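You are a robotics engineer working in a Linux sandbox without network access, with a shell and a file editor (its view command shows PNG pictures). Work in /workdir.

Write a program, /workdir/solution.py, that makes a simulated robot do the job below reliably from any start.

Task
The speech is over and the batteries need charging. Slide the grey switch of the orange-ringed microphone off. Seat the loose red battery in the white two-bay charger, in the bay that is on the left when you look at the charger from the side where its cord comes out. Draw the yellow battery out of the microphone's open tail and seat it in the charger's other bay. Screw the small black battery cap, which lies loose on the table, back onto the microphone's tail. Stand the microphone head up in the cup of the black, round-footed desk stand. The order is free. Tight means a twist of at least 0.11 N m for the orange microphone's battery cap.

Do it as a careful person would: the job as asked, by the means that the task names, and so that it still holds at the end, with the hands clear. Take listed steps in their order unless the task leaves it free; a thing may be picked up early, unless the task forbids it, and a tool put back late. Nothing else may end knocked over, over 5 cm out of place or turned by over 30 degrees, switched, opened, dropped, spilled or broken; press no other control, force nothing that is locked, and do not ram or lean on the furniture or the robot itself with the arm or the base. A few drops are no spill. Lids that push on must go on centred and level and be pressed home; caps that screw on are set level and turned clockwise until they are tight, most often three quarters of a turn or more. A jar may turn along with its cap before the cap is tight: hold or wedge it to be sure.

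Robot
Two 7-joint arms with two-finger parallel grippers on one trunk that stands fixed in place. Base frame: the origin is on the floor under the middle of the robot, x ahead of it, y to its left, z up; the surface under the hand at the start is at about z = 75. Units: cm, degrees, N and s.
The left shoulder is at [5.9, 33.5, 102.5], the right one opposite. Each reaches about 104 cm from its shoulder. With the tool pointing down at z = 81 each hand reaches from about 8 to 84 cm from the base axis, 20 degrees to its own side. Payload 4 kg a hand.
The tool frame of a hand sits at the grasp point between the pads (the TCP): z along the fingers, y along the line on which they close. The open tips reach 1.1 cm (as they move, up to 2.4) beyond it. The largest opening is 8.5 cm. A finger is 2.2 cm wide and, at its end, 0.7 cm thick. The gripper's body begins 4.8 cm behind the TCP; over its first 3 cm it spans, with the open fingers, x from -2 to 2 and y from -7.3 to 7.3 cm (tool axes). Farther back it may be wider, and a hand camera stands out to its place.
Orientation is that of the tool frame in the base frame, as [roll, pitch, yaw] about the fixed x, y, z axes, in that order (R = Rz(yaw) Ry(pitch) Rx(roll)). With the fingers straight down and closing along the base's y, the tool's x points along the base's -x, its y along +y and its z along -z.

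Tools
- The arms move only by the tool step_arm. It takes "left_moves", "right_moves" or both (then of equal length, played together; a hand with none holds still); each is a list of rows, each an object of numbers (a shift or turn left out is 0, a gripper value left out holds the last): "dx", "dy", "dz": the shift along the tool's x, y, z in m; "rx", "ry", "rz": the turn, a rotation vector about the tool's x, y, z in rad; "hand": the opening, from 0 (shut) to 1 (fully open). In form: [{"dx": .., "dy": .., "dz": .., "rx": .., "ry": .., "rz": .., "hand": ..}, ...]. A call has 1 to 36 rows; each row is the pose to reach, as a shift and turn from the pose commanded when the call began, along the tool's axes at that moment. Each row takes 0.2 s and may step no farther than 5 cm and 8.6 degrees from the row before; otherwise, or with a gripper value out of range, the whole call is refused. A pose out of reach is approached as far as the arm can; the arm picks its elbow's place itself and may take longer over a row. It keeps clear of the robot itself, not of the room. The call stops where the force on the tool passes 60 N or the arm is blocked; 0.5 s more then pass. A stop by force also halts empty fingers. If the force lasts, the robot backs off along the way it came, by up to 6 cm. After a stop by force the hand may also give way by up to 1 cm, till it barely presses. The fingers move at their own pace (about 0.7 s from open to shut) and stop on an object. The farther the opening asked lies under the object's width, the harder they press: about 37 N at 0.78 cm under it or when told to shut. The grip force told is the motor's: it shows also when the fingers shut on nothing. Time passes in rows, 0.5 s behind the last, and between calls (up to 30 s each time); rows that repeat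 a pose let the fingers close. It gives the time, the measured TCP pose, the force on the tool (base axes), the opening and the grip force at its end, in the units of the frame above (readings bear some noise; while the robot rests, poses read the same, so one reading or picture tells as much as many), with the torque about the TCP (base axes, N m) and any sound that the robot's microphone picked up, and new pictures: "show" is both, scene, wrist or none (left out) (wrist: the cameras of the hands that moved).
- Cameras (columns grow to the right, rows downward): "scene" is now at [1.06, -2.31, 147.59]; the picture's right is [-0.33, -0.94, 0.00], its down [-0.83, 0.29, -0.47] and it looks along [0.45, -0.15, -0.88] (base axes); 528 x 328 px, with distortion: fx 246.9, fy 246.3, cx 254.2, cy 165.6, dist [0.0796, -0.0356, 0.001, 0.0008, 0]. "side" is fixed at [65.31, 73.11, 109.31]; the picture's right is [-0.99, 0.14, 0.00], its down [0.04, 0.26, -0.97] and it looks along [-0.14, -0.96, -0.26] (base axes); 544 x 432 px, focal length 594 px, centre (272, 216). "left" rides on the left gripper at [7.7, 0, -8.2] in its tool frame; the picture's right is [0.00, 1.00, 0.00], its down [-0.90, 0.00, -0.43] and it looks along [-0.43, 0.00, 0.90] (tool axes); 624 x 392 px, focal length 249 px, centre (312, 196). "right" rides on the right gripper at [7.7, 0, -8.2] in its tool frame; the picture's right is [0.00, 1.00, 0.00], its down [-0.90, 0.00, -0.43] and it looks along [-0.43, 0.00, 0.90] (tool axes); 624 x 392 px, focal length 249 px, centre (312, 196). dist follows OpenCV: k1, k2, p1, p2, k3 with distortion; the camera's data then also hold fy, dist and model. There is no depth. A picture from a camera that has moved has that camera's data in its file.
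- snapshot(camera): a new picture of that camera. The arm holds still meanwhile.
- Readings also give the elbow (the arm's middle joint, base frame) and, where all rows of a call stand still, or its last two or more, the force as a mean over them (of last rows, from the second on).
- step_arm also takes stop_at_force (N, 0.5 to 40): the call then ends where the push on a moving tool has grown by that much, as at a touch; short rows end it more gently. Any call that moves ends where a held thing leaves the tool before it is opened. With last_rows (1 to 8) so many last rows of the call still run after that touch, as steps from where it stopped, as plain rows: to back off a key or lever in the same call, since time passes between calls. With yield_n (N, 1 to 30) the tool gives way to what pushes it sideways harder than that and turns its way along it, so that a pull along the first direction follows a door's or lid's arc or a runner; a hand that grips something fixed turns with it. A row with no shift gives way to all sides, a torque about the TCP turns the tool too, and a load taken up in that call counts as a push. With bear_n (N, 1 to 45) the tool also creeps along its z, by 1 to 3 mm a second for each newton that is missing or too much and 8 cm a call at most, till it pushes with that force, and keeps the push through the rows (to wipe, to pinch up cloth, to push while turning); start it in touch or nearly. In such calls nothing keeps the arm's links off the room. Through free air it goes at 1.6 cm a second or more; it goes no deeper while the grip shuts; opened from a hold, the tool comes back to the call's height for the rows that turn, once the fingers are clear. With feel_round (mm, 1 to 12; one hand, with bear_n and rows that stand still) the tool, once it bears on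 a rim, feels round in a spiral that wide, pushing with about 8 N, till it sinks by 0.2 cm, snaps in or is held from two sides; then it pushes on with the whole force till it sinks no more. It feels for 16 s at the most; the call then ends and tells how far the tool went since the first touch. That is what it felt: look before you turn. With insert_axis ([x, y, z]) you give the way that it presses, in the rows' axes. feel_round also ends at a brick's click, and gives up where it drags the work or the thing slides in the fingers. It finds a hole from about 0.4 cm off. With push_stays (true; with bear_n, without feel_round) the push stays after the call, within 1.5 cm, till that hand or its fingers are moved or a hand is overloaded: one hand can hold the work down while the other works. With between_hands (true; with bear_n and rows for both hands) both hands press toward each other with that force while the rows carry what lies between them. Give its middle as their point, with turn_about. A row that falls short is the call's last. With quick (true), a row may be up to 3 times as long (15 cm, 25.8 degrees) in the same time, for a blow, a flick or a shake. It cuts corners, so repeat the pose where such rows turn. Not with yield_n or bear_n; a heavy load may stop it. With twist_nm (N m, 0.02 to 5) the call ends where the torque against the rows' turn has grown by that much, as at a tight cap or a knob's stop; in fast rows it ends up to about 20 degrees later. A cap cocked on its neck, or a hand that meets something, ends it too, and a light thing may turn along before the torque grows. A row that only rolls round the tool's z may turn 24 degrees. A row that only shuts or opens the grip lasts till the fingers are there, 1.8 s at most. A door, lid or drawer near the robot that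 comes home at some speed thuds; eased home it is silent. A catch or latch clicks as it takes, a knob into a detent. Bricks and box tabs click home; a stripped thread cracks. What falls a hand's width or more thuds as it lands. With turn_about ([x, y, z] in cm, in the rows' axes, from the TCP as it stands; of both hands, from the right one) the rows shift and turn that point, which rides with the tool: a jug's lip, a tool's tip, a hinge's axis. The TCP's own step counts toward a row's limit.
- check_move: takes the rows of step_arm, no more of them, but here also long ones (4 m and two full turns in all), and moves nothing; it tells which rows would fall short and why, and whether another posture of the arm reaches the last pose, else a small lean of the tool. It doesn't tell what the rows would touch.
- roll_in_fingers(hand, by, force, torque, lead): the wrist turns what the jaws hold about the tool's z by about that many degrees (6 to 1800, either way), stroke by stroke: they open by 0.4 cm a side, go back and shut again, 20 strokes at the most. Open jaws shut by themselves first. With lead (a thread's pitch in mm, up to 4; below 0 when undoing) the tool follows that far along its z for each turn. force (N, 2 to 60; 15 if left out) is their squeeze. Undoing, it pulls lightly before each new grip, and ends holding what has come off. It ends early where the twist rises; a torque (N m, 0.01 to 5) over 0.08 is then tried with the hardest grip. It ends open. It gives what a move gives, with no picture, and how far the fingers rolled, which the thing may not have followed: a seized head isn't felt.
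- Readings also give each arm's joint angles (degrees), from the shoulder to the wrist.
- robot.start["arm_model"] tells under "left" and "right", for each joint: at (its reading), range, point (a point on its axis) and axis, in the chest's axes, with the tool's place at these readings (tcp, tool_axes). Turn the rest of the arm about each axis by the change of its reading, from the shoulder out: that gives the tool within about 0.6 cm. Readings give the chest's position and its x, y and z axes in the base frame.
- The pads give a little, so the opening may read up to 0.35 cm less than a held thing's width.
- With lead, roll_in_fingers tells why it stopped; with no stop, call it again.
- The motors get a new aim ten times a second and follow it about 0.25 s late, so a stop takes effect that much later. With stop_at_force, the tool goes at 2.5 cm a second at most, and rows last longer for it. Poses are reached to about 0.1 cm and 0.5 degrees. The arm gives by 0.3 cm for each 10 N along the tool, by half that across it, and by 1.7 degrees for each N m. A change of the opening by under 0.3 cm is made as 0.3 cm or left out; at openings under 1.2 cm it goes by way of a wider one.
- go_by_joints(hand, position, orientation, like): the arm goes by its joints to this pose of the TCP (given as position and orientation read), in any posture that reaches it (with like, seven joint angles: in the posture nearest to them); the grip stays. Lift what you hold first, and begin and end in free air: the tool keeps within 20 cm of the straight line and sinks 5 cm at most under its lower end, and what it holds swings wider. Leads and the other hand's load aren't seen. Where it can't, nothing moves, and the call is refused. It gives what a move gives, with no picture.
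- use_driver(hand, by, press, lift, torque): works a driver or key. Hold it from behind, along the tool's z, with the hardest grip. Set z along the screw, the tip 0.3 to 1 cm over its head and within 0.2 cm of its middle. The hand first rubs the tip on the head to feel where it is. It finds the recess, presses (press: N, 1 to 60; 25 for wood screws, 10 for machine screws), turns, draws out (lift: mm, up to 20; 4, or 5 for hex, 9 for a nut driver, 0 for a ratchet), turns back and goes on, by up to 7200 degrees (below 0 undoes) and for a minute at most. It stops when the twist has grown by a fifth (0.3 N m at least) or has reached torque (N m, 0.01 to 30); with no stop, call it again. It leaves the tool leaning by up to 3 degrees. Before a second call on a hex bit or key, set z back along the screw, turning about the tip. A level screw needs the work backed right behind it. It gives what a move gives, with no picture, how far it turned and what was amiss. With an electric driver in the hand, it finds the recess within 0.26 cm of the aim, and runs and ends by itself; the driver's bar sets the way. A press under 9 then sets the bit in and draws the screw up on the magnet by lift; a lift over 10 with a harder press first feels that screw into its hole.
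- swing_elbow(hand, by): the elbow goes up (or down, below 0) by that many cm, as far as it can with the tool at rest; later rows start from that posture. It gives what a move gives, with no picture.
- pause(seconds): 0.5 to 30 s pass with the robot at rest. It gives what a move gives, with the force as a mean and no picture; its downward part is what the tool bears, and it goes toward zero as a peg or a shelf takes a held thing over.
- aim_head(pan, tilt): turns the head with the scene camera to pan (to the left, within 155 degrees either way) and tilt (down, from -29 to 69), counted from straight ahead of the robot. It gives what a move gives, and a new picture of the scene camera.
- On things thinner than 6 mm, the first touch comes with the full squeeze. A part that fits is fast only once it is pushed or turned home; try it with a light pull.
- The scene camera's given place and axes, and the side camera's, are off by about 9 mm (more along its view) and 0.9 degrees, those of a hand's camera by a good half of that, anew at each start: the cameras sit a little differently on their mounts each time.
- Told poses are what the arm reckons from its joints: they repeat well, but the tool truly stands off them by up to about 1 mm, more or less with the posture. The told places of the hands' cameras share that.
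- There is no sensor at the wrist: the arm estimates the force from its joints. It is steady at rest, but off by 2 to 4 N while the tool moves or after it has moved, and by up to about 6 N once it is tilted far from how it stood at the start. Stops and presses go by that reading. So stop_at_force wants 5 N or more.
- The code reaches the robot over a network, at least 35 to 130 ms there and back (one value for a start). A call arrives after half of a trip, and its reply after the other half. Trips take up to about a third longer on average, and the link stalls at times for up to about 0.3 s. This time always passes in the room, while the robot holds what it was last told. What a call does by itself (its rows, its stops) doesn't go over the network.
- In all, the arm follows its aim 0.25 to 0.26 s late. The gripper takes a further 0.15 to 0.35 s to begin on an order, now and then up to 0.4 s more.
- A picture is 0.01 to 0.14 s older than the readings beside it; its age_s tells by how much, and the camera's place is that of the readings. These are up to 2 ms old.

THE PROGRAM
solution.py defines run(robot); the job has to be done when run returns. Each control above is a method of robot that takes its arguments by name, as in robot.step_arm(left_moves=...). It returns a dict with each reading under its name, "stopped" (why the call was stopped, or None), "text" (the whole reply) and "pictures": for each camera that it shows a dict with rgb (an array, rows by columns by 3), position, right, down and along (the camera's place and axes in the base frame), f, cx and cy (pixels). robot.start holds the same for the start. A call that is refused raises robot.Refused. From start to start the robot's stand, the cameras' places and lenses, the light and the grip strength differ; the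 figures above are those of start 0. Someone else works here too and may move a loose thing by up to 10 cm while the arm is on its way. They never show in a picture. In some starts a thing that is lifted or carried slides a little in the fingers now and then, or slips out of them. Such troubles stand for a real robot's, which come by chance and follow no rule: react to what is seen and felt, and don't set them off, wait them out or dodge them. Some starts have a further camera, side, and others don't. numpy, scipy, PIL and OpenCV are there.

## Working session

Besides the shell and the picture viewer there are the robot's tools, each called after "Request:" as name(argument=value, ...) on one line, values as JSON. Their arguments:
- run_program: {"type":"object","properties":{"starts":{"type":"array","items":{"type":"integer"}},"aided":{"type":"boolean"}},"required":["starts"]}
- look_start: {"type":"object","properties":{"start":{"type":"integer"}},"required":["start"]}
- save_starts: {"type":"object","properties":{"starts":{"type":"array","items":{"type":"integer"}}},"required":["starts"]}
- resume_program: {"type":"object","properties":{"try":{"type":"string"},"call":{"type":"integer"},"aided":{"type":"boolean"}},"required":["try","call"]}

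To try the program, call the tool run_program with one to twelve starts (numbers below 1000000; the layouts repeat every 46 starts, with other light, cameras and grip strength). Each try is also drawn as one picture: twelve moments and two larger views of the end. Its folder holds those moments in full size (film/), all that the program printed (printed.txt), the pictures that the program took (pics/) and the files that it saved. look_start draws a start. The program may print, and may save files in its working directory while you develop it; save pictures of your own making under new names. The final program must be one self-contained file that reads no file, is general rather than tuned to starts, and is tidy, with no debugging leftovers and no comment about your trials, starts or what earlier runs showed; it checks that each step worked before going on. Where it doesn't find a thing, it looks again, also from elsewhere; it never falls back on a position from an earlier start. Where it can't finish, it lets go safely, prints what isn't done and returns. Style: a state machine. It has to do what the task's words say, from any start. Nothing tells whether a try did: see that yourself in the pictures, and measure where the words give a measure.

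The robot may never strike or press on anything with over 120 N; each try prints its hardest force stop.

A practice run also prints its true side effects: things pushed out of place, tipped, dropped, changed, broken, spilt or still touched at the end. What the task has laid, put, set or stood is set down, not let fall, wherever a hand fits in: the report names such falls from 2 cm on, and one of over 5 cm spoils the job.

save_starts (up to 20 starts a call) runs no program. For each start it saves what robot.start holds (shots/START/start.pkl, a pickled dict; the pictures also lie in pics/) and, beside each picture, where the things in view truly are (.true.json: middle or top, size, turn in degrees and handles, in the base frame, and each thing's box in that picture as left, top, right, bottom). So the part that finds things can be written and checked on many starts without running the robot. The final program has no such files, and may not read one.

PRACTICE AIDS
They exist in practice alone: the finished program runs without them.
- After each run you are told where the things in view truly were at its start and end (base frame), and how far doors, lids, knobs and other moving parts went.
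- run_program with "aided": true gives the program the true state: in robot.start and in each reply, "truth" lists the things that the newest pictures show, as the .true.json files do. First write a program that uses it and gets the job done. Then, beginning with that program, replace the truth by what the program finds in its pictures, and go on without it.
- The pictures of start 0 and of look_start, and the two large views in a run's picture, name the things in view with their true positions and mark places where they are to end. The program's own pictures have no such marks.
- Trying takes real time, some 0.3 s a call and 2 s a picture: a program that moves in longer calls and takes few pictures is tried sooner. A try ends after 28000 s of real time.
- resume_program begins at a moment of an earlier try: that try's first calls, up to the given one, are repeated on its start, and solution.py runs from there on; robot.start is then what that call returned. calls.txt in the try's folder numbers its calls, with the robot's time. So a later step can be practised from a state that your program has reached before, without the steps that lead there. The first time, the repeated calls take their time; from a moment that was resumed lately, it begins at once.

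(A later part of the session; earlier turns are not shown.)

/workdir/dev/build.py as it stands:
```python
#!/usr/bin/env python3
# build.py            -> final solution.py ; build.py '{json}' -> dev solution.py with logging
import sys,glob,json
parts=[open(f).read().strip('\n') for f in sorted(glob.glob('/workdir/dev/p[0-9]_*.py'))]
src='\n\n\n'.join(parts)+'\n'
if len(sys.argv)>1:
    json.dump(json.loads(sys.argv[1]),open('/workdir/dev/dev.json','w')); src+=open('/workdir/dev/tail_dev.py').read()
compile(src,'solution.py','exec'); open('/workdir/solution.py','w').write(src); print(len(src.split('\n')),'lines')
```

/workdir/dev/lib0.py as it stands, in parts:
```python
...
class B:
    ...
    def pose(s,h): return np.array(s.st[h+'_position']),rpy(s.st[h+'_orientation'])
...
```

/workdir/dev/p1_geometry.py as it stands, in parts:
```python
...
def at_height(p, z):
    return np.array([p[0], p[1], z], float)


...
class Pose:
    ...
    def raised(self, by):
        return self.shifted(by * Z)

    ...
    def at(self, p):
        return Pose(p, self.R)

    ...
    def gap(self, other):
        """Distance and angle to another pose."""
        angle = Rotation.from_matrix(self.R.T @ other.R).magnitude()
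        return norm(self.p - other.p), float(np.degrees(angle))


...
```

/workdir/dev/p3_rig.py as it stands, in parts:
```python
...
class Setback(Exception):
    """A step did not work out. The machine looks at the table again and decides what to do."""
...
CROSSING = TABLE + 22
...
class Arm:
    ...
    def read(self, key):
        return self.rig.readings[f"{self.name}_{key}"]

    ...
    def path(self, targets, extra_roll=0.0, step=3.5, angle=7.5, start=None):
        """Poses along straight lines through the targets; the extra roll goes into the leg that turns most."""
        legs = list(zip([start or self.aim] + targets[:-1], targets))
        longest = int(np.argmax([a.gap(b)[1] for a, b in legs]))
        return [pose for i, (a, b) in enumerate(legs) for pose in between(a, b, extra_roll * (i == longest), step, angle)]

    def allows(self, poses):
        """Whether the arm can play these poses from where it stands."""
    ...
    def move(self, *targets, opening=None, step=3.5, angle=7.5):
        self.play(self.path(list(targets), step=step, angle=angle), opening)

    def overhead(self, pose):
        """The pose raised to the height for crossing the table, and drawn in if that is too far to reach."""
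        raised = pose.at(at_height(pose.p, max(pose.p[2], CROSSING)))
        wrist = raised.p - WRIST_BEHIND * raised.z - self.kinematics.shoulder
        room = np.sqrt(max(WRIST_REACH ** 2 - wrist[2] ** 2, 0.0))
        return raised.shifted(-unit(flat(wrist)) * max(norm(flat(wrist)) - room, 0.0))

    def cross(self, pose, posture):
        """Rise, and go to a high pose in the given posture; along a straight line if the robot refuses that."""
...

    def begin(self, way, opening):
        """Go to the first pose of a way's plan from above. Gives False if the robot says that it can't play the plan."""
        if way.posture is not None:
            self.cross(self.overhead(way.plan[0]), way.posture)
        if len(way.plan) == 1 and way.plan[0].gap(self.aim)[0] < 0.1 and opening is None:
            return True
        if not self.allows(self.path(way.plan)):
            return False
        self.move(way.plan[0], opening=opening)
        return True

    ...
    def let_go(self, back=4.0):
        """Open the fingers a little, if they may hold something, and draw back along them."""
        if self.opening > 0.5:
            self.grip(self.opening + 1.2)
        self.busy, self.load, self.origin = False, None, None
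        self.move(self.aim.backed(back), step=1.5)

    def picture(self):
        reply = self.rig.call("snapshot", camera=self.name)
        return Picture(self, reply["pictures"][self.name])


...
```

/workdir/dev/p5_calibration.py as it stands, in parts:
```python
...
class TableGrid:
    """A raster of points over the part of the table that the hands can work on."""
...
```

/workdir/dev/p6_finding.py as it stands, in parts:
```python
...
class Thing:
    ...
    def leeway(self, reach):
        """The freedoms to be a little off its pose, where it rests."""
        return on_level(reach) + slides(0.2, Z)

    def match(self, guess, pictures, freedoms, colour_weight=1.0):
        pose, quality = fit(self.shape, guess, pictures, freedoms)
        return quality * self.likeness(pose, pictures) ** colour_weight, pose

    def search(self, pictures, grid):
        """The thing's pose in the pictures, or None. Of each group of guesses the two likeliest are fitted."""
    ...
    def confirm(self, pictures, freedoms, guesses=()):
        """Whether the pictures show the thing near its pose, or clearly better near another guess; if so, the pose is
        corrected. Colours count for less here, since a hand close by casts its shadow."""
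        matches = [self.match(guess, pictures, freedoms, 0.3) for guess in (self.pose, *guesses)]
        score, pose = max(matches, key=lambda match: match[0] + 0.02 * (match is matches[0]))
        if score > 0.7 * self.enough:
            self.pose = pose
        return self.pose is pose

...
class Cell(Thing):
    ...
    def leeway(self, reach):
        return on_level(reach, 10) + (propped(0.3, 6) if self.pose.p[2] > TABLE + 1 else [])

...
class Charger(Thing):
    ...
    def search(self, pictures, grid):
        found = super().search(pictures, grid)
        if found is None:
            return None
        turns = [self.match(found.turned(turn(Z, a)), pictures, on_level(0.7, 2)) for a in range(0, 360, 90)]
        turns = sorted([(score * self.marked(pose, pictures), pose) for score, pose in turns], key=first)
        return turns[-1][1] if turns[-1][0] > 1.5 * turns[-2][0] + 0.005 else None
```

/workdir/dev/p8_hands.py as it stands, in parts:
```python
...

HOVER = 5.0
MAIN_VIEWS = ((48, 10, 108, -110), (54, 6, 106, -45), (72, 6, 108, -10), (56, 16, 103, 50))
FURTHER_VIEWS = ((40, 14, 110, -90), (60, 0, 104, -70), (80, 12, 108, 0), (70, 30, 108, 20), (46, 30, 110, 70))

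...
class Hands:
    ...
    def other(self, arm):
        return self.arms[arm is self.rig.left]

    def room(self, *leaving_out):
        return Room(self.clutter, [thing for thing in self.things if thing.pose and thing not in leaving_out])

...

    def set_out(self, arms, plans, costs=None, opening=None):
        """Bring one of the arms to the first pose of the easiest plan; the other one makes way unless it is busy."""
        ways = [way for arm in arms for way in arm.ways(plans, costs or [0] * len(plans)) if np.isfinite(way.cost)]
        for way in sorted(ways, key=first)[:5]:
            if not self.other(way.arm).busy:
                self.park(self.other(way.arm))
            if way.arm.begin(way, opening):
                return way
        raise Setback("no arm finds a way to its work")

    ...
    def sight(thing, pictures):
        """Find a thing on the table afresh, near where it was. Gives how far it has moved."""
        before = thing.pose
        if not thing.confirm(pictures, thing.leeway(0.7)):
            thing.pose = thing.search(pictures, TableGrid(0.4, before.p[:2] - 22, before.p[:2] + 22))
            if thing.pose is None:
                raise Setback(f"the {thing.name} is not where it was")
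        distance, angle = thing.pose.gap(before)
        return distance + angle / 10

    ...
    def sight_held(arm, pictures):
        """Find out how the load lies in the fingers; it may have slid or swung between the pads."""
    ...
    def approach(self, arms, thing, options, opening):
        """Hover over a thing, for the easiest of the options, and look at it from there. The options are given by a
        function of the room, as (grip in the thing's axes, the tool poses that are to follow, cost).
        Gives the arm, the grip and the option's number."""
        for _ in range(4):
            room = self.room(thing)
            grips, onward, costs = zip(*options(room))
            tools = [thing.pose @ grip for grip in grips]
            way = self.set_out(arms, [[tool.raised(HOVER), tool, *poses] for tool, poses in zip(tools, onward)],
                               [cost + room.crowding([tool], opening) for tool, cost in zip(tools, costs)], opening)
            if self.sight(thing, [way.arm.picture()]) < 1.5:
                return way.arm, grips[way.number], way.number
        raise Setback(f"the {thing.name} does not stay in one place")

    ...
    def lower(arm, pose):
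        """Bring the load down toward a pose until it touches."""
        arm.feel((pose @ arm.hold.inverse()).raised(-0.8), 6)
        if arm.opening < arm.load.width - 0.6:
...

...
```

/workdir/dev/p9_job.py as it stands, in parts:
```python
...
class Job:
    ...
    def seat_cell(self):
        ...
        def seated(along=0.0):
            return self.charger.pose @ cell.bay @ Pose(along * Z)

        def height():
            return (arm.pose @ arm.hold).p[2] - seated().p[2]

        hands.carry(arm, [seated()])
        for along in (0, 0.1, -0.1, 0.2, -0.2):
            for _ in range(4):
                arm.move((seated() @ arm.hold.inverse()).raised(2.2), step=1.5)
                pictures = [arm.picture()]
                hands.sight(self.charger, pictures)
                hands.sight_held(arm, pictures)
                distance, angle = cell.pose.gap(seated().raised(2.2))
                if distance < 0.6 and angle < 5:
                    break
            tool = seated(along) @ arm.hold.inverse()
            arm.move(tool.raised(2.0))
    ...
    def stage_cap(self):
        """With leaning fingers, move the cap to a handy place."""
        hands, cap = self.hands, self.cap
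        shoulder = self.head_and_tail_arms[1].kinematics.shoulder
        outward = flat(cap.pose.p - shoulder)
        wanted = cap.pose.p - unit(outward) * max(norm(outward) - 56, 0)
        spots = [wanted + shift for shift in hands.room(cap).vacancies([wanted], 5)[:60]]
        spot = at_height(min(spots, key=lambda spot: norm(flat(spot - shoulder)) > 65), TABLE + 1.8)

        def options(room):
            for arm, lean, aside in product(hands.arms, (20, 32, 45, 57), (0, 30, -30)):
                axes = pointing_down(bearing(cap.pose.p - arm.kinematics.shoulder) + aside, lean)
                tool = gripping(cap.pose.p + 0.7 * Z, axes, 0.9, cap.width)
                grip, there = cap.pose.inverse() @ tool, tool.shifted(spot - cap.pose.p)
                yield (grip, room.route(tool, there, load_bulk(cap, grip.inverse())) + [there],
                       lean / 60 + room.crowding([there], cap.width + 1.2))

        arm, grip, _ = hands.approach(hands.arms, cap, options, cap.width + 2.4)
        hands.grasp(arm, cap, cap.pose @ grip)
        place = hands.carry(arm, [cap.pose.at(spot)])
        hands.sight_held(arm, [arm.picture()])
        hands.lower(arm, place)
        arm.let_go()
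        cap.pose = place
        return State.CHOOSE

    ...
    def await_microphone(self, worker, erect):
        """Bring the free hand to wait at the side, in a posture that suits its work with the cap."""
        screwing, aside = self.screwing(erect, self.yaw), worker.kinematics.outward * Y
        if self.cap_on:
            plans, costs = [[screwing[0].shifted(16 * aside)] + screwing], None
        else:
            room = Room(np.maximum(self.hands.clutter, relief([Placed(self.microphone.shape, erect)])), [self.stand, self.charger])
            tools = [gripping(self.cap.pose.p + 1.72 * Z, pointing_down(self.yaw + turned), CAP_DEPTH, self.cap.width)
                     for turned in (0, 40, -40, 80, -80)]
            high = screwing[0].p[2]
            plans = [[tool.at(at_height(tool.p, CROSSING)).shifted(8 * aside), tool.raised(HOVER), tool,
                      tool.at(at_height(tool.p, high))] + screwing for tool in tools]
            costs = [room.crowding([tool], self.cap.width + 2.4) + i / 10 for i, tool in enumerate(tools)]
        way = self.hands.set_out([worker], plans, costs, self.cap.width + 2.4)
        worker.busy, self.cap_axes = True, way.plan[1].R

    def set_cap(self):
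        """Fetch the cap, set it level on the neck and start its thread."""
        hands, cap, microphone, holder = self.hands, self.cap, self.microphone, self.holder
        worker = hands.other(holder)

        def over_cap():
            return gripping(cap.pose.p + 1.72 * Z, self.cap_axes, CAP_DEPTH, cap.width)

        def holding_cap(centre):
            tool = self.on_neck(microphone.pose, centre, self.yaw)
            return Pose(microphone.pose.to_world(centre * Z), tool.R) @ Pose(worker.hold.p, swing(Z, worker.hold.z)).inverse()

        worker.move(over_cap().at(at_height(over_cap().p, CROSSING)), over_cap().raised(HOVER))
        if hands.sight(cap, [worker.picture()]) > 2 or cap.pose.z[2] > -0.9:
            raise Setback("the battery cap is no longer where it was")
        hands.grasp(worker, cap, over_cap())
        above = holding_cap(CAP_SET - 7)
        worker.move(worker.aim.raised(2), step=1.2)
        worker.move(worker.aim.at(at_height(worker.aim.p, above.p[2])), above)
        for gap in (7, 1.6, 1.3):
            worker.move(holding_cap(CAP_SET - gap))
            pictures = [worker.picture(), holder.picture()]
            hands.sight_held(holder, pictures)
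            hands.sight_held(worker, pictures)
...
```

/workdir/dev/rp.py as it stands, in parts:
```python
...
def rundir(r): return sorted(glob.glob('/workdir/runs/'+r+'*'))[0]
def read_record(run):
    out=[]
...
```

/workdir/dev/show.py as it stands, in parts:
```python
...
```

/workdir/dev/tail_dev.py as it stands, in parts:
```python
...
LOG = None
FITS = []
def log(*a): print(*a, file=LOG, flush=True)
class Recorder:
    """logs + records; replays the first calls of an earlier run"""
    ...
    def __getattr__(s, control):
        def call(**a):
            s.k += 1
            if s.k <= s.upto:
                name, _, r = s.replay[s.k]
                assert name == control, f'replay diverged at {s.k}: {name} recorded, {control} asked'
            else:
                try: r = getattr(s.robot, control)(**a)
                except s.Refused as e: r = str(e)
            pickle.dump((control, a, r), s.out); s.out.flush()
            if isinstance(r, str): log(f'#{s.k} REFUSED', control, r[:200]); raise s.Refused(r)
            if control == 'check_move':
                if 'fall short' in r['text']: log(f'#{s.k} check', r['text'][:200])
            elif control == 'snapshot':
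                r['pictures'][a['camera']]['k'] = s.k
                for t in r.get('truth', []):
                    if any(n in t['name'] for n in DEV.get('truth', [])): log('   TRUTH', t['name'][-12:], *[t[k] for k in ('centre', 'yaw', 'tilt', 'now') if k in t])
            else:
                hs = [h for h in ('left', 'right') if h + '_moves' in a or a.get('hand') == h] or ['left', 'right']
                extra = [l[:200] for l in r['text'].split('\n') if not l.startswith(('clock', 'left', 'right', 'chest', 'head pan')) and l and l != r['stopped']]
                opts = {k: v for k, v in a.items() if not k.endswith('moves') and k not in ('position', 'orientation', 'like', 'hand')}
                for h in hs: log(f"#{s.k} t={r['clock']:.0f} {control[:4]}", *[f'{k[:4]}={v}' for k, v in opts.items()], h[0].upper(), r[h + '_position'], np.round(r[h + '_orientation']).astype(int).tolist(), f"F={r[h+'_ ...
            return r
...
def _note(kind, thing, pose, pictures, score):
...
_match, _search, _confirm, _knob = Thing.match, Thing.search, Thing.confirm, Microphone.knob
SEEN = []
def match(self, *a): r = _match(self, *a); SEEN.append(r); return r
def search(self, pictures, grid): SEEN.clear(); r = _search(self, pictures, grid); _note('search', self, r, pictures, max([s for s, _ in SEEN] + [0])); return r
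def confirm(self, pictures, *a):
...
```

View /workdir/out/a.png

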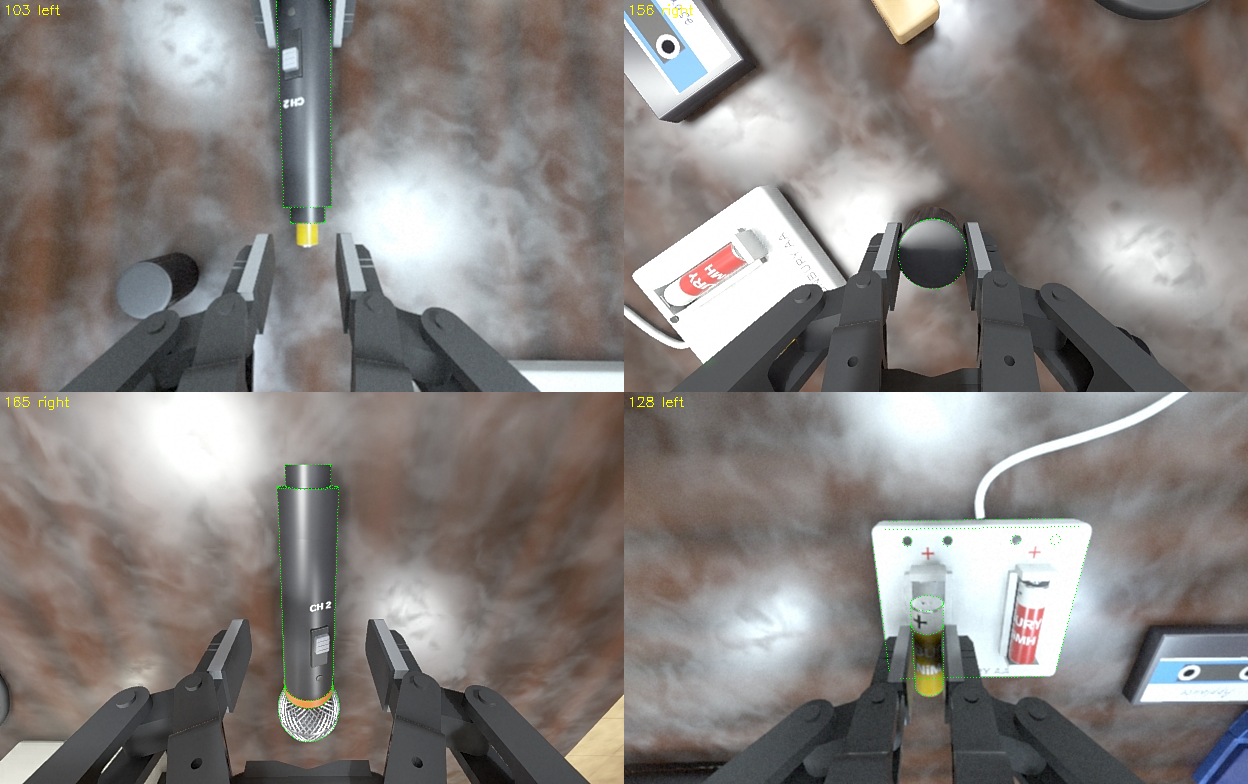

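```bash
cd /workdir/dev; python3 - <<'E'
p='p3_rig.py'; s=open(p).read()
s=s.replace('''    def begin(self, way, opening):
        """Go to the first pose of a way's plan from above. Gives False if the robot says that it can't play the plan."""
        if way.posture is not None:
            self.cross(self.overhead(way.plan[0]), way.posture)
        if len(way.plan) == 1 and way.plan[0].gap(self.aim)[0] < 0.1 and opening is None:
            return True
        if not self.allows(self.path(way.plan)):
            return False
''','''    def begin(self, way, opening, checked):
        """Go to the first pose of a way's plan from above. Gives False if the robot says that it can't play the plan,
        or so many poses of it as are checked."""
        if way.posture is not None:
            self.cross(self.overhead(way.plan[0]), way.posture)
        if len(way.plan) == 1 and way.plan[0].gap(self.aim)[0] < 0.1 and opening is None:
            return True
        if not self.allows(self.path(way.plan[:checked])):
            return False
''')
open(p,'w').write(s)
p='p8_hands.py'; s=open(p).read()
s=s.replace("def set_out(self, arms, plans, costs=None, opening=None):","def set_out(self, arms, plans, costs=None, opening=None, checked=None):")
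s=s.replace("way.arm.begin(way, opening)","way.arm.begin(way, opening, checked)")
s=s.replace('''            if self.sight(thing, [way.arm.picture()]) < 1.5:''','''            if self.sight(thing, [arm.picture() for arm in self.arms if arm is way.arm or arm.load is thing]) < 1.5:''')
open(p,'w').write(s)
p='p9_job.py'; s=open(p).read()
s=s.replace('''        hands.sight_held(arm, [arm.picture()])
        hands.lower(arm, place)
        arm.let_go()
        cap.pose = place
''','''        hands.lower(arm, place)
        arm.let_go()
        cap.pose = place
''')
s=s.replace("way = self.hands.set_out([worker], plans, costs, self.cap.width + 2.4)","way = self.hands.set_out([worker], plans, costs, self.cap.width + 2.4, checked=1)")
open(p,'w').write(s)
E
./build.py '{"setbacks":0,"truth":["cell","battery cap","orange-ringed"]}'
```

```text
1908 lines
```

Request:
run_program(starts=[0], aided=true)

```text
start 0: the program ran to its end; ended at 135 s after 70 calls; force stops 0; side effects: cell is still touched; picture: runs/021_start0/film.png
truly, at the start (base frame, cm): orange microphone switch middle [60.0, -16.9, 79.3], slid to 1.0 (shut 0.0, open 1.0); rechargeable cell middle [55.4, 7.5, 75.7], turned -170.0 degrees; right charger bay top [43.0, 11.7, 76.8], turned 90.0 degrees; rechargeable cell middle [60.0, -7.0, 76.6], turned -90.0 degrees; left charger bay top [43.0, 6.3, 76.8], turned 90.0 degrees; orange-ringed microphone middle [60.0, -16.3, 77.1], turned -90.0 degrees; cup of the desk stand top [77.0, 15.0, 77.0], turned 180.0 degrees; reset key middle [41.0, -36.2, 80.8], slid to -0.0 (shut 0.0, open 0.2); timer power switch middle [45.9, -36.6, 77.5], slid to 0.0 (shut 0.0, open 1.2); cell charger middle [43.0, 9.0, 76.5], turned 90.0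 degrees; applause cassette middle [48.2, 26.0, 75.6], turned -90.0 degrees; start and stop key middle [41.0, -40.8, 80.8], slid to -0.0 (shut 0.0, open 0.2); pen pot middle [27.0, 32.0, 79.9], turned 180.0 degrees; charger cord middle [28.2, 11.3, 76.5]; rubber stamp middle [61.0, 20.0, 78.8], turned -90.0 degrees; timer plug middle [25.0, -15.0, 79.2], turned 180.0 degrees
truly, at the end (base frame, cm): rechargeable cell middle [41.3, 11.7, 79.7], turned -87.0 degrees; right charger bay top [43.0, 11.7, 76.8], turned 90.0 degrees; rechargeable cell middle [59.5, -6.9, 76.4], turned -8.0 degrees; left charger bay top [43.0, 6.3, 76.8], turned 90.0 degrees; orange-ringed microphone middle [59.2, -16.3, 77.1], turned -9.0 degrees; cup of the desk stand top [77.0, 15.0, 77.0], turned 180.0 degrees; cell charger middle [43.0, 9.0, 76.5], turned 90.0 degrees; charger cord middle [28.2, 11.3, 76.5]; applause cassette middle [48.2, 26.0, 75.6], turned -90.0 degrees; rubber stamp middle [61.0, 20.0, 78.8], turned -90.0 degrees; charger plug middle [25.0, -5.0, 79.2], turned 180.0 degrees; pen pot middle [27.0, 32.0, 79.9], turned 180.0 degrees; reset key middle [41.0, -36.2, 80.8], slid to -0.0 (shut 0.0, open 0.2); start and stop key middle [41.0, -40.8, 80.8], slid to -0.0 (shut 0.0, open 0.2); ink pad lid middle [52.4, 37.0, 75.5], turned to 175.0 degrees (shut 0.0, open 175.0); voting card middle [44.0, 40.0, 75.2], its own corners [[47.1, 35.9, 75.0], [46.5, 44.4, 75.0], [41.0, 44.0, 75.0], [41.6, 35.6, 75.0]], 100% lying open
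truly, parts that move: orange microphone switch slides from 0 (shut) to 10 (open) mm: 10 at the start, -0 to 10 on the way, -0 at the end; reset key slides from 0 (shut) to 2 (open) mm: -0 at the start, -0 to -0 on the way, -0 at the end; timer power switch slides from 0 (shut) to 12 (open) mm: 0 at the start, 0 to 0 on the way, 0 at the end; start and stop key slides from 0 (shut) to 2 (open) mm: -0 at the start, -0 to -0 on the way, -0 at the end; speech length dial turns from 0 (shut) to 180 (open) degrees: 0 at the start, 0 to 0 on the way, 0 at the end; ink pad lid turns from 0 (shut) to 175 (open) degrees: 175 at the start, 175 to 175 on the way, 175 at the end; ballot box lid turns from 0 (shut) to 105 (open) degrees: -0 at the start, -0 to -0 on the way, -0 at the end
STOPPED at setback
```

```bash
cd /workdir/dev; sed -i 's/s\/the push on the tool grew.\*\/TOUCH\//s\/stopped in row.*as was asked.*\/TOUCH\//' lg; ./lg 021 "=== erect" 200 170 | grep -v 'TRUTH rgeable'
```

```text
(no output)
```

```bash
cd /workdir/dev; ./lg 021 "=== take_cell" 200 170 | grep -v 'TRUTH d mic\|TRUTH  batt\|TRUTH rgeable cell .59'
```

```text
=== take_cell (call 51, cpu 14)
#52 t=115 step L [59.94, -6.01, 97.0] [180, -40, -90] F=[-0.2, 0.3, -0.8] w=4.64 
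#55 t=120 step L [55.37, 7.44, 82.6] [-180, 0, -80] F=[-0.3, 0.0, 0.6] w=3.24 
   way left no 0/6 cost 0.29 cpu 0.4
   TRUTH rgeable cell [53.3, 2.5, 75.7] -26.0 90
   TRUTH cell charger [43.0, 9.0, 76.5] 90.0 0
   confirm(False,[0.72 4.2 ]) red battery pics [56] score 0.00 p=[54.86  7.86 75.7 ] z=[ 0.1 -1.   0. ] x=[0. 0. 1.]
   search red battery pics [56] score 0.43 p=[53.42  2.85 75.7 ] z=[-0.41 -0.91  0.  ] x=[0. 0. 1.]
#58 t=122 step L [53.36, 2.8, 82.53] [-180, 0, -114] F=[-0.6, 0.3, 0.3] w=3.24 
   way left no 0/6 cost -0.21 cpu 0.3
   TRUTH rgeable cell [53.6, 0.6, 75.7] -29.0 90
   TRUTH cell charger [43.0, 9.0, 76.5] 90.0 0
   confirm(True,[1.2  4.87]) red battery pics [59] score 0.23 p=[54.36  2.1  75.7 ] z=[-0.48 -0.88  0.  ] x=[0. 0. 1.]
#61 t=123 step L [54.24, 2.07, 82.55] [180, 0, -119] F=[-0.3, 1.2, -0.3] w=3.24 
   way left no 0/6 cost -0.19 cpu 0.3
   TRUTH rgeable cell [53.6, 0.6, 75.7] -29.0 90
   TRUTH cell charger [43.0, 9.0, 76.5] 90.0 0
   confirm(True,[0.09 0.05]) red battery pics [62] score 0.25 p=[54.38  2.2  75.7 ] z=[-0.48 -0.88  0.  ] x=[0. 0. 1.]
#63 t=124 step L [54.31, 2.2, 82.54] [180, 0, -119] F=[-0.8, 1.3, 0.2] w=3.24 
#64 t=129 step stop=8 L [54.3, 2.22, 77.55] [180, 0, -119] F=[-1.1, 2.7, 0.7] w=3.24 
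#65 t=130 step L [54.31, 2.22, 77.56] [180, 0, -119] F=[-1.0, 2.7, 0.8] w=1.44 
=== seat_cell (call 65, cpu 16)
#67 t=132 step L [54.28, 2.2, 81.17] [180, 0, -119] F=[0.1, 0.7, -0.4] w=1.4 
#68 t=134 step L [43.07, 11.65, 82.91] [180, 0, 180] F=[-0.1, 0.7, 1.1] w=1.4 
#69 t=135 step L [43.09, 11.67, 81.55] [180, 0, 180] F=[-1.1, 0.9, 1.9] w=1.4 
   TRUTH rgeable cell [41.3, 11.7, 79.7] -87.0 93
   TRUTH cell charger [43.0, 9.0, 76.5] 90.0 0
   confirm(True,[0.16 0.09]) charger pics [70] score 0.42 p=[43.1   9.01 74.85] z=[0. 0. 1.] x=[-1.  0.  0.]
   confirm(False,[ 0.25 25.43]) red battery pics [70] score 0.18 p=[42.89 11.66 79.81] z=[-0.9   0.   -0.43] x=[-0.43 -0.    0.9 ]
!!! SETBACK the red battery does not sit in the fingers as it should
```

```bash
cd /workdir/dev; python3 - <<'E'
p='p6_finding.py'; s=open(p).read()
s=s.replace("key=lambda match: match[0] + 0.02 * (match is matches[0]))","key=lambda match: match[0] * (1.2 if match is matches[0] else 1))")
open(p,'w').write(s)
p='p8_hands.py'; s=open(p).read()
s=s.replace('''        if not thing.confirm(pictures, thing.leeway(0.7)):
            thing.pose = thing.search(pictures, TableGrid(0.4, before.p[:2] - 22, before.p[:2] + 22))
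            if thing.pose is None:
                raise Setback(f"the {thing.name} is not where it was")
''','''        found = thing.search(pictures, TableGrid(0.4, before.p[:2] - 16, before.p[:2] + 16))
        if not thing.confirm(pictures, thing.leeway(0.7), [found] if found else []):
            raise Setback(f"the {thing.name} is not where it was")
''')
s=s.replace("        for _ in range(4):\n            room = self.room(thing)","        for _ in range(6):\n            room = self.room(thing)")
s=s.replace("arm.load is thing]) < 1.5:","arm.load is thing]) < STEADY:")
s=s.replace("HOVER = 5.0\n","HOVER = 5.0\nSTEADY = 0.5\n")
open(p,'w').write(s)
p='p9_job.py'; s=open(p).read()
s=s.replace('''        worker.move(over_cap().at(at_height(over_cap().p, CROSSING)), over_cap().raised(HOVER))
        if hands.sight(cap, [worker.picture()]) > 2 or cap.pose.z[2] > -0.9:
            raise Setback("the battery cap is no longer where it was")
''','''        worker.move(over_cap().at(at_height(over_cap().p, CROSSING)), over_cap().raised(HOVER))
        if hands.sight(cap, [worker.picture()]) > STEADY and hands.sight(cap, [worker.picture()]) > STEADY or cap.pose.gap(expected)[0] > 2:
            raise Setback("the battery cap is no longer where it was")
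''')
s=s.replace('''        worker = hands.other(holder)

        def over_cap():''','''        worker, expected = hands.other(holder), cap.pose

        def over_cap():''')
open(p,'w').write(s)
s=open('tail_dev.py').read()
s=s.replace("if any(n in t['name'] for n in DEV.get('truth', [])): log('   TRUTH', t['name'][-12:], *[t[k] for k in ('centre', 'yaw', 'tilt', 'now') if k in t])","""if any(n in t['name'] for n in DEV.get('truth', [])):
                        line = ' '.join(map(str, ['   TRUTH', t['name'][-12:], *[t[k] for k in ('centre', 'yaw', 'tilt', 'now') if k in t]]))
                        if line not in TOLD: TOLD.add(line); log(line)""")
s=s.replace("FITS = []\n","FITS = []\nTOLD = set()\n")
s=s.replace("r = _search(self, pictures, grid); _note('search', self, r, pictures, max([s for s, _ in SEEN] + [0])); return r","r = _search(self, pictures, grid); len(pictures) > 3 and _note('search', self, r, pictures, max([s for s, _ in SEEN] + [0])); return r")
open('tail_dev.py','w').write(s)
E
./build.py '{"setbacks":1,"truth":["cell","battery cap","orange-ringed","desk stand"]}'
```

```text
1911 lines
```

Request:
run_program(starts=[0], aided=true)

```text
start 0: the program ran to its end; ended at 434 s after 229 calls; force stops 0; side effects: none; picture: runs/022_start0/film.png
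truly, at the start (base frame, cm): orange microphone switch middle [60.0, -16.9, 79.3], slid to 1.0 (shut 0.0, open 1.0); rechargeable cell middle [55.4, 7.5, 75.7], turned -170.0 degrees; right charger bay top [43.0, 11.7, 76.8], turned 90.0 degrees; rechargeable cell middle [60.0, -7.0, 76.6], turned -90.0 degrees; left charger bay top [43.0, 6.3, 76.8], turned 90.0 degrees; orange-ringed microphone middle [60.0, -16.3, 77.1], turned -90.0 degrees; cup of the desk stand top [77.0, 15.0, 77.0], turned 180.0 degrees; reset key middle [41.0, -36.2, 80.8], slid to -0.0 (shut 0.0, open 0.2); timer power switch middle [45.9, -36.6, 77.5], slid to 0.0 (shut 0.0, open 1.2); cell charger middle [43.0, 9.0, 76.5], turned 90.0 degrees; applause cassette middle [48.2, 26.0, 75.6], turned -90.0 degrees; start and stop key middle [41.0, -40.8, 80.8], slid to -0.0 (shut 0.0, open 0.2); pen pot middle [27.0, 32.0, 79.9], turned 180.0 degrees; charger cord middle [28.2, 11.3, 76.5]; rubber stamp middle [61.0, 20.0, 78.8], turned -90.0 degrees; timer plug middle [25.0, -15.0, 79.2], turned 180.0 degrees
truly, at the end (base frame, cm): orange microphone switch middle [75.6, 13.4, 89.6], slid to -0.0 (shut 0.0, open 1.0); rechargeable cell middle [42.9, 11.7, 77.5], turned 90.0 degrees; right charger bay top [42.9, 11.8, 76.8], turned 90.0 degrees; rechargeable cell middle [42.9, 6.3, 77.5], turned 90.0 degrees; left charger bay top [42.9, 6.4, 76.8], turned 90.0 degrees; orange-ringed microphone middle [77.2, 14.8, 89.8], turned 42.0 degrees; cup of the desk stand top [77.0, 15.0, 77.0], turned 180.0 degrees; orange microphone's battery cap middle [77.2, 14.8, 78.8], turned -21.0 degrees; microphone desk stand middle [77.0, 15.0, 79.7], turned 180.0 degrees; rubber stamp middle [61.0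, 20.0, 78.8], turned -90.0 degrees; ink pad middle [59.6, 37.0, 75.7], turned 180.0 degrees; ink pad lid middle [52.4, 37.0, 75.5], turned to 175.0 degrees (shut 0.0, open 175.0); applause cassette middle [48.2, 26.0, 75.6], turned -90.0 degrees; cell charger middle [42.9, 9.1, 76.5], turned 90.0 degrees; voting card middle [44.0, 40.0, 75.2], its own corners [[47.1, 35.9, 75.0], [46.5, 44.4, 75.0], [41.0, 44.0, 75.0], [41.6, 35.6, 75.0]], 100% lying open; attendance card middle [61.0, 53.0, 75.0], turned 90.0 degrees
truly, parts that move: orange microphone switch slides from 0 (shut) to 10 (open) mm: 10 at the start, -0 to 10 on the way, -0 at the end; reset key slides from 0 (shut) to 2 (open) mm: -0 at the start, -0 to -0 on the way, -0 at the end; timer power switch slides from 0 (shut) to 12 (open) mm: 0 at the start, 0 to 0 on the way, 0 at the end; start and stop key slides from 0 (shut) to 2 (open) mm: -0 at the start, -0 to -0 on the way, -0 at the end; speech length dial turns from 0 (shut) to 180 (open) degrees: 0 at the start, 0 to 0 on the way, 0 at the end; ink pad lid turns from 0 (shut) to 175 (open) degrees: 175 at the start, 175 to 175 on the way, 175 at the end; ballot box lid turns from 0 (shut) to 105 (open) degrees: -0 at the start, -0 to -0 on the way, -0 at the end
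```

```bash
cd /workdir/dev; grep -n '!!!' ../runs/022*/log.txt; ./lg 022 "=== erect" 200 170
```

```text
=== erect_microphone (call 161, cpu 21)
#162 t=297 step R [53.89, 4.77, 97.11] [-180, -20, 56] F=[0.2, -0.2, 0.4] w=4.48 
#165 t=303 step R [60.75, -13.38, 82.88] [-180, 3, 92] F=[1.3, -1.0, 0.3] w=5.96 
   way right no 8/21 cost 0.93 cpu 0.5
   TRUTH  battery cap [54.9, 6.4, 76.8] -180.0 0
   confirm(True,[0.05 0.11]) microphone pics [166] score 0.32 p=[60.48 -5.96 76.54] z=[ 0.03 -1.    0.05] x=[-0.    0.05  1.  ]
#167 t=304 step R [60.74, -13.38, 82.91] [180, 3, 92] F=[0.8, -0.8, 0.3] w=5.96 
#168 t=309 step stop=8 R [60.71, -13.39, 77.99] [180, 3, 92] F=[0.0, -0.6, 1.1] w=5.96 
#169 t=311 step R [60.71, -13.39, 77.99] [180, 3, 92] F=[0.3, -0.5, 1.2] w=3.53 
#172 t=317 step L [54.83, 14.39, 96.97] [-180, 0, 6] F=[0.6, 0.5, -0.7] w=5.76 
   way left no 0/5 cost 0.53 cpu 0.2
#174 t=318 step R [60.71, -13.41, 80.38] [-180, 3, 92] F=[-0.9, -1.2, -2.0] w=3.53 
#175 t=321 step R [50.86, -11.26, 90.34] [180, -75, 96] F=[1.2, -1.4, -2.5] w=3.53 
#176 t=324 step stop=6 R [50.87, -11.25, 87.83] [180, -75, 96] F=[1.6, -1.1, 0.4] w=3.53 TOUCH
=== set_cap (call 176, cpu 22)
#177 t=326 step L [54.78, 6.36, 83.99] [-180, 0, 6] F=[-0.2, 1.4, 0.1] w=5.76 
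   TRUTH d microphone [50.8, -11.0, 84.9] 119.0 16
   confirm(True,[0.08 0.  ]) battery cap pics [178] score 0.51 p=[54.83  6.35 76.8 ] z=[-0.  0. -1.] x=[ 1.  0. -0.]
#179 t=328 step L [54.8, 6.39, 84.03] [-180, 0, 6] F=[-0.2, 1.5, 0.1] w=5.76 
#180 t=332 step stop=8 L [54.69, 6.31, 79.03] [-180, 0, 6] F=[0.2, 0.4, 0.5] w=5.76 
#181 t=333 step L [54.69, 6.3, 79.03] [-180, 0, 6] F=[0.3, 0.3, 0.9] w=3.28 
#182 t=334 step L [54.7, 6.33, 81.08] [-180, 0, 6] F=[-0.4, 1.4, -1.6] w=3.28 
#183 t=337 step L [50.09, -5.58, 104.82] [165, 0, 6] F=[-0.2, -0.4, -0.4] w=3.28 
#184 t=338 step L [50.11, -5.56, 104.8] [165, 0, 6] F=[-0.4, -0.3, -0.2] w=3.28 
   TRUTH  battery cap [50.4, -6.1, 102.6] -180.0 15
   confirm(True,[0.04 0.18]) microphone pics [185, 186] score 0.22 p=[50.54 -8.27 94.78] z=[ 0.03 -0.26 -0.96] x=[ 0.1  -0.96  0.27]
   hold right p=[7.52 0.01 1.09] z=[-1.  0. -0.]
   confirm(True,[0.05 0.09]) battery cap pics [185, 186] score 0.47 p=[ 50.29  -6.11 102.6 ] z=[ 0.02 -0.26 -0.97] x=[1.   0.   0.02]
   hold left p=[ 0.12 -0.03  2.3 ] z=[0. 0. 1.]
#187 t=341 step L [50.24, -7.01, 99.56] [164, 0, 6] F=[-0.9, 0.6, 0.4] w=3.28 
   TRUTH  battery cap [50.5, -7.6, 97.5] -180.0 16
   TRUTH  battery cap [50.5, -7.5, 97.5] -180.0 16
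   confirm(True,[0.01 0.08]) microphone pics [188, 189] score 0.22 p=[50.54 -8.25 94.77] z=[ 0.03 -0.27 -0.96] x=[ 0.1  -0.96  0.27]
   hold right p=[7.51 0.01 1.1 ] z=[-1.    0.   -0.01]
   confirm(True,[0.17 0.02]) battery cap pics [188, 189] score 0.39 p=[50.54 -7.56 97.49] z=[ 0.02 -0.27 -0.96] x=[1.   0.   0.02]
   hold left p=[ 0.23 -0.01  2.18] z=[ 0. -0.  1.]
#190 t=344 step L [50.17, -7.03, 99.23] [164, 0, 6] F=[-0.7, 0.8, 0.3] w=3.28 
   TRUTH  battery cap [50.5, -7.6, 97.2] -180.0 16
   TRUTH  battery cap [50.5, -7.6, 97.1] -180.0 16
   confirm(True,[0.03 0.04]) microphone pics [191, 192] score 0.19 p=[50.53 -8.23 94.77] z=[ 0.03 -0.27 -0.96] x=[ 0.1  -0.96  0.27]
   hold right p=[7.51 0.   1.13] z=[-1.    0.   -0.01]
   confirm(True,[0.03 0.48]) battery cap pics [191, 192] score 0.37 p=[50.49 -7.59 97.16] z=[ 0.03 -0.27 -0.96] x=[1.   0.01 0.03]
   hold left p=[0.25 0.01 2.18] z=[ 0.01 -0.    1.  ]
#193 t=347 step L [50.19, -7.14, 98.88] [165, 1, 6] F=[-0.2, 0.9, 0.6] w=3.28 
#194 t=351 step stop=6 L [50.28, -7.41, 97.98] [165, 1, 6] F=[-1.3, 0.2, 0.3] w=3.28 TOUCH
#195 t=355 step bear=5 L [50.59, -7.34, 97.81] [-167, -7, -145] F=[-1.8, 2.1, 5.4] w=3.28 
#196 t=356 step L [50.62, -7.26, 97.59] [-166, -7, -145] F=[-0.9, 0.8, 2.0] w=4.48 
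#197 t=358 step L [50.52, -6.23, 101.52] [-166, -7, -145] F=[0.1, 0.9, 0.1] w=4.48 
=== tighten_cap (call 197, cpu 28)
#198 t=362 step L [50.32, -5.96, 102.69] [164, 0, 6] F=[-0.4, 1.1, 0.2] w=4.88 
   TRUTH  battery cap [50.5, -8.0, 95.7] 30.0 16
   confirm(True,[0.11 0.28]) microphone pics [199, 200] score 0.23 p=[50.53 -8.19 94.87] z=[ 0.03 -0.27 -0.96] x=[ 0.1  -0.96  0.27]
   hold right p=[7.63 0.01 1.14] z=[-1.    0.   -0.01]
   confirm(True,[0.3  0.71]) battery cap pics [199, 200] score 0.39 p=[50.49 -7.96 95.7 ] z=[ 0.04 -0.27 -0.96] x=[ 0.1  -0.96  0.28]
#201 t=365 step L [50.34, -6.52, 100.51] [164, 0, 6] F=[-1.2, 0.6, 0.2] w=4.88 
#202 t=368 step stop=8 L [50.45, -7.37, 97.65] [164, 0, 6] F=[0.3, 0.6, 1.3] w=4.88 
#203 t=386 roll by=540 forc=30 torq=0.2 lead=3 L [50.44, -7.41, 97.51] [-166, -8, -147] F=[1.0, 0.7, 1.1] w=4.88 the twist at the wrist rose to the torque asked for fingers rolled: 202.0 strokes: 3 th
#204 t=388 step L [50.29, -6.31, 101.38] [-166, -8, -147] F=[-0.6, 0.0, -0.3] w=4.88 
#205 t=392 step L [50.31, -5.93, 102.99] [164, 0, 6] F=[-0.4, 1.8, 0.6] w=4.88 
   TRUTH  battery cap [50.5, -8.0, 95.5] -179.0 16
   confirm(True,[0.15 0.25]) microphone pics [206, 207] score 0.23 p=[50.53 -8.2  94.7 ] z=[ 0.03 -0.27 -0.96] x=[ 0.1  -0.96  0.28]
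   hold right p=[7.47 0.01 1.17] z=[-1.    0.   -0.02]
   confirm(True,[0.31 0.42]) battery cap pics [206, 207] score 0.38 p=[50.48 -7.96 95.51] z=[ 0.03 -0.28 -0.96] x=[ 0.1  -0.95  0.28]
#208 t=396 step L [50.15, 10.92, 105.81] [164, 0, 6] F=[-0.7, 0.8, 0.5] w=4.88 
=== stand_microphone (call 208, cpu 30)
#211 t=404 step L [69.6, 23.9, 95.0] [180, -61, -51] F=[-1.1, 1.6, 0.8] w=8.51 
   way left no 1/8 cost 0.15 cpu 0.1
   confirm(True,[0.27 0.  ]) desk stand pics [212] score 0.47 p=[77.07 14.86 74.78] z=[0. 0. 1.] x=[1. 0. 0.]
#214 t=407 step R [50.84, -11.25, 96.54] [180, -75, 96] F=[0.9, -0.8, -2.4] w=3.53 
#215 t=412 step R [68.64, 6.09, 95.83] [-97, 33, -20] F=[0.3, -0.4, -2.4] w=3.53 
#216 t=415 step R [76.75, 13.91, 95.54] [-179, 89, -115] F=[-0.4, 0.5, -2.7] w=3.53 
#217 t=416 step R [76.76, 13.86, 96.33] [-174, 89, -110] F=[1.5, -1.2, -1.3] w=3.53 
   TRUTH d microphone [77.2, 14.9, 99.0] 42.0 180
   TRUTH  battery cap [77.2, 14.8, 88.0] -21.0 180
   confirm(True,[0.06 0.  ]) desk stand pics [218] score 0.41 p=[77.1  14.86 74.72] z=[0. 0. 1.] x=[1. 0. 0.]
   confirm(True,[0.03 0.31]) microphone pics [218, 219] score 0.23 p=[77.19 14.75 88.83] z=[0.   0.01 1.  ] x=[-0.44 -0.9   0.01]
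   hold right p=[7.45 0.   1.17] z=[-1.    0.   -0.01]
#220 t=418 step R [76.8, 13.88, 95.51] [-175, 89, -111] F=[0.2, -0.3, -0.1] w=3.53 
#221 t=423 step stop=6 R [76.74, 13.83, 90.11] [-173, 89, -109] F=[1.1, -0.8, -1.7] w=3.53 
#222 t=427 step stop=6 R [76.75, 13.86, 87.17] [-176, 89, -112] F=[1.1, -0.5, 1.1] w=3.53 TOUCH
#223 t=428 step R [76.75, 13.86, 87.17] [-176, 89, -112] F=[0.9, -0.7, 1.2] w=6.05 
#224 t=429 step R [76.75, 13.86, 87.17] [-176, 89, -112] F=[1.1, -0.8, 1.1] w=7.24 
#225 t=431 step R [74.11, 8.46, 87.3] [178, 89, -118] F=[-0.2, -1.3, 0.8] w=7.24 
#226 t=432 step R [71.47, 3.04, 95.36] [179, 89, -118] F=[-0.5, -0.9, 1.5] w=7.24 
   TRUTH d microphone [77.2, 14.8, 89.8] 42.0 180
   TRUTH  battery cap [77.2, 14.8, 78.8] -21.0 180
   confirm(True,[0.29 0.08]) microphone pics [227, 228] score 0.36 p=[77.21 14.83 79.64] z=[-0.  0.  1.] x=[-0.44 -0.9   0.  ]
#229 t=434 step L [65.19, 29.34, 102.95] [-180, -61, -51] F=[-0.2, 0.1, 1.6] w=8.51 
```

View /workdir/runs/022_start0/film.png

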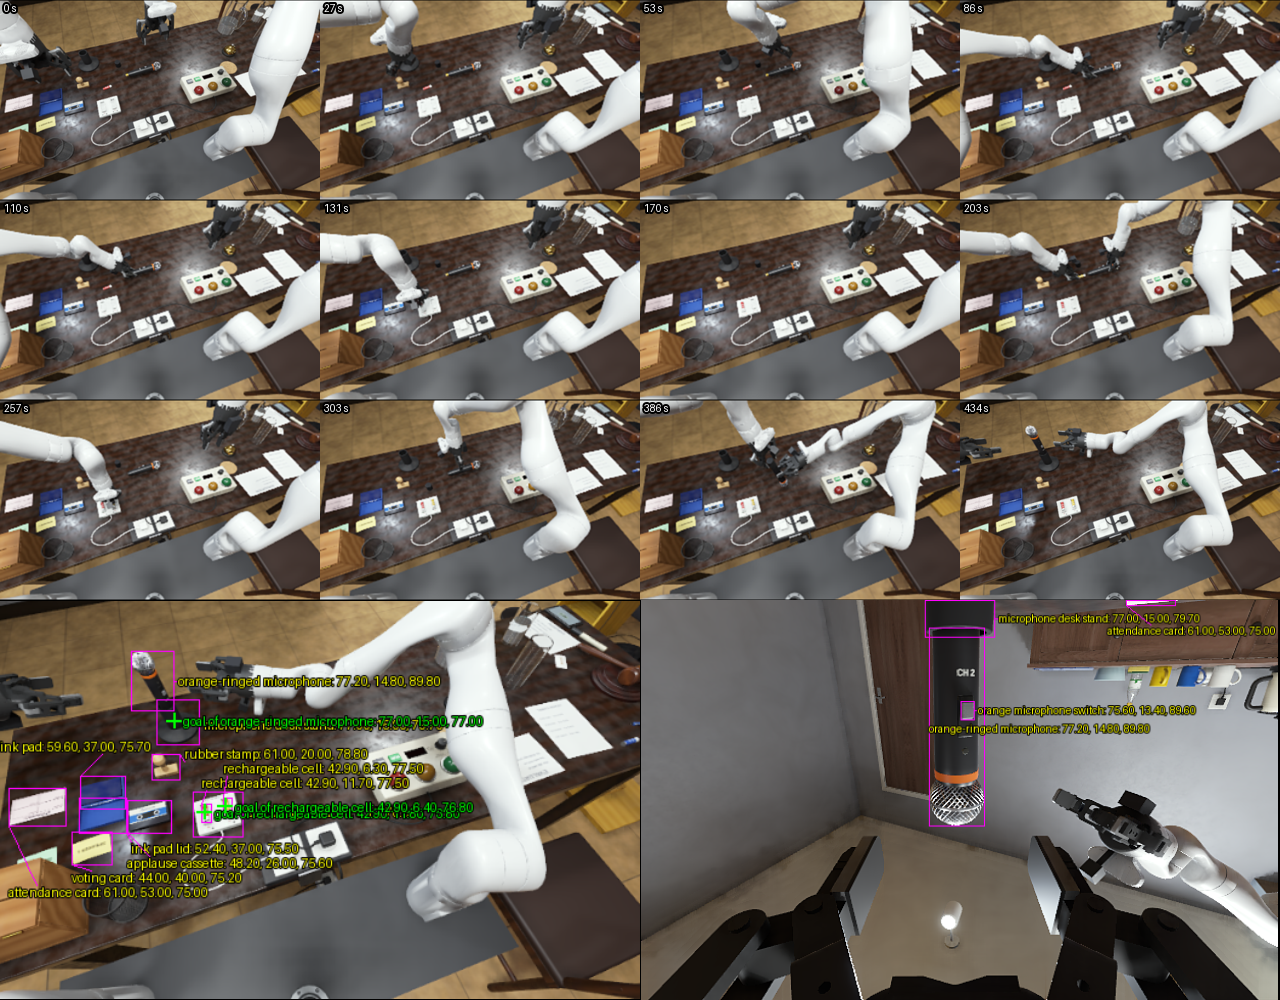

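```bash
cd /workdir/dev; grep "#203" ../runs/022*/log.txt | cut -c150-; cat > /tmp/a.py <<'E'
exec(open('/workdir/dev/rp.py').read())
R=read_record(rundir('022'))
print({k:v for k,v in R[203][2].items() if not k.startswith(('left','right','chest','truth','text'))})
for k in (199,206,227):
    print([t for t in R[k][2]['truth'] if 'battery cap' in t['name']])
E
python3 /tmp/a.py; ./show.py 022 3 1 191:110,0,510,300 192:110,0,510,300 207:110,0,510,300 218:110,0,510,300 219:110,0,510,300 227:110,0,510,300
```

```text
wist at the wrist rose to the torque asked for fingers rolled: 202.0 strokes: 3 stopped: the twist at the wrist rose to the torque asked for
{'stopped': 'the twist at the wrist rose to the torque asked for', 'clock': 386.2, 'head pan, tilt': [-19.1, 61.9], 'fingers rolled': 202.0, 'strokes': 3, 'pictures': {}}
[{'name': "orange microphone's battery cap", 'centre': [50.5, -8.0, 95.7], 'size': [3.3, 3.3, 3.6], 'yaw': 30.0, 'tilt': 16, 'foot_top_z': [93.4, 98.0]}]
[{'name': "orange microphone's battery cap", 'centre': [50.5, -8.0, 95.5], 'size': [3.3, 3.3, 3.6], 'yaw': -179.0, 'tilt': 16, 'foot_top_z': [93.3, 97.7]}]
[{'name': "orange microphone's battery cap", 'centre': [77.2, 14.8, 78.8], 'size': [3.3, 3.3, 3.6], 'yaw': -21.0, 'tilt': 180, 'foot_top_z': [77.0, 80.6]}]
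```

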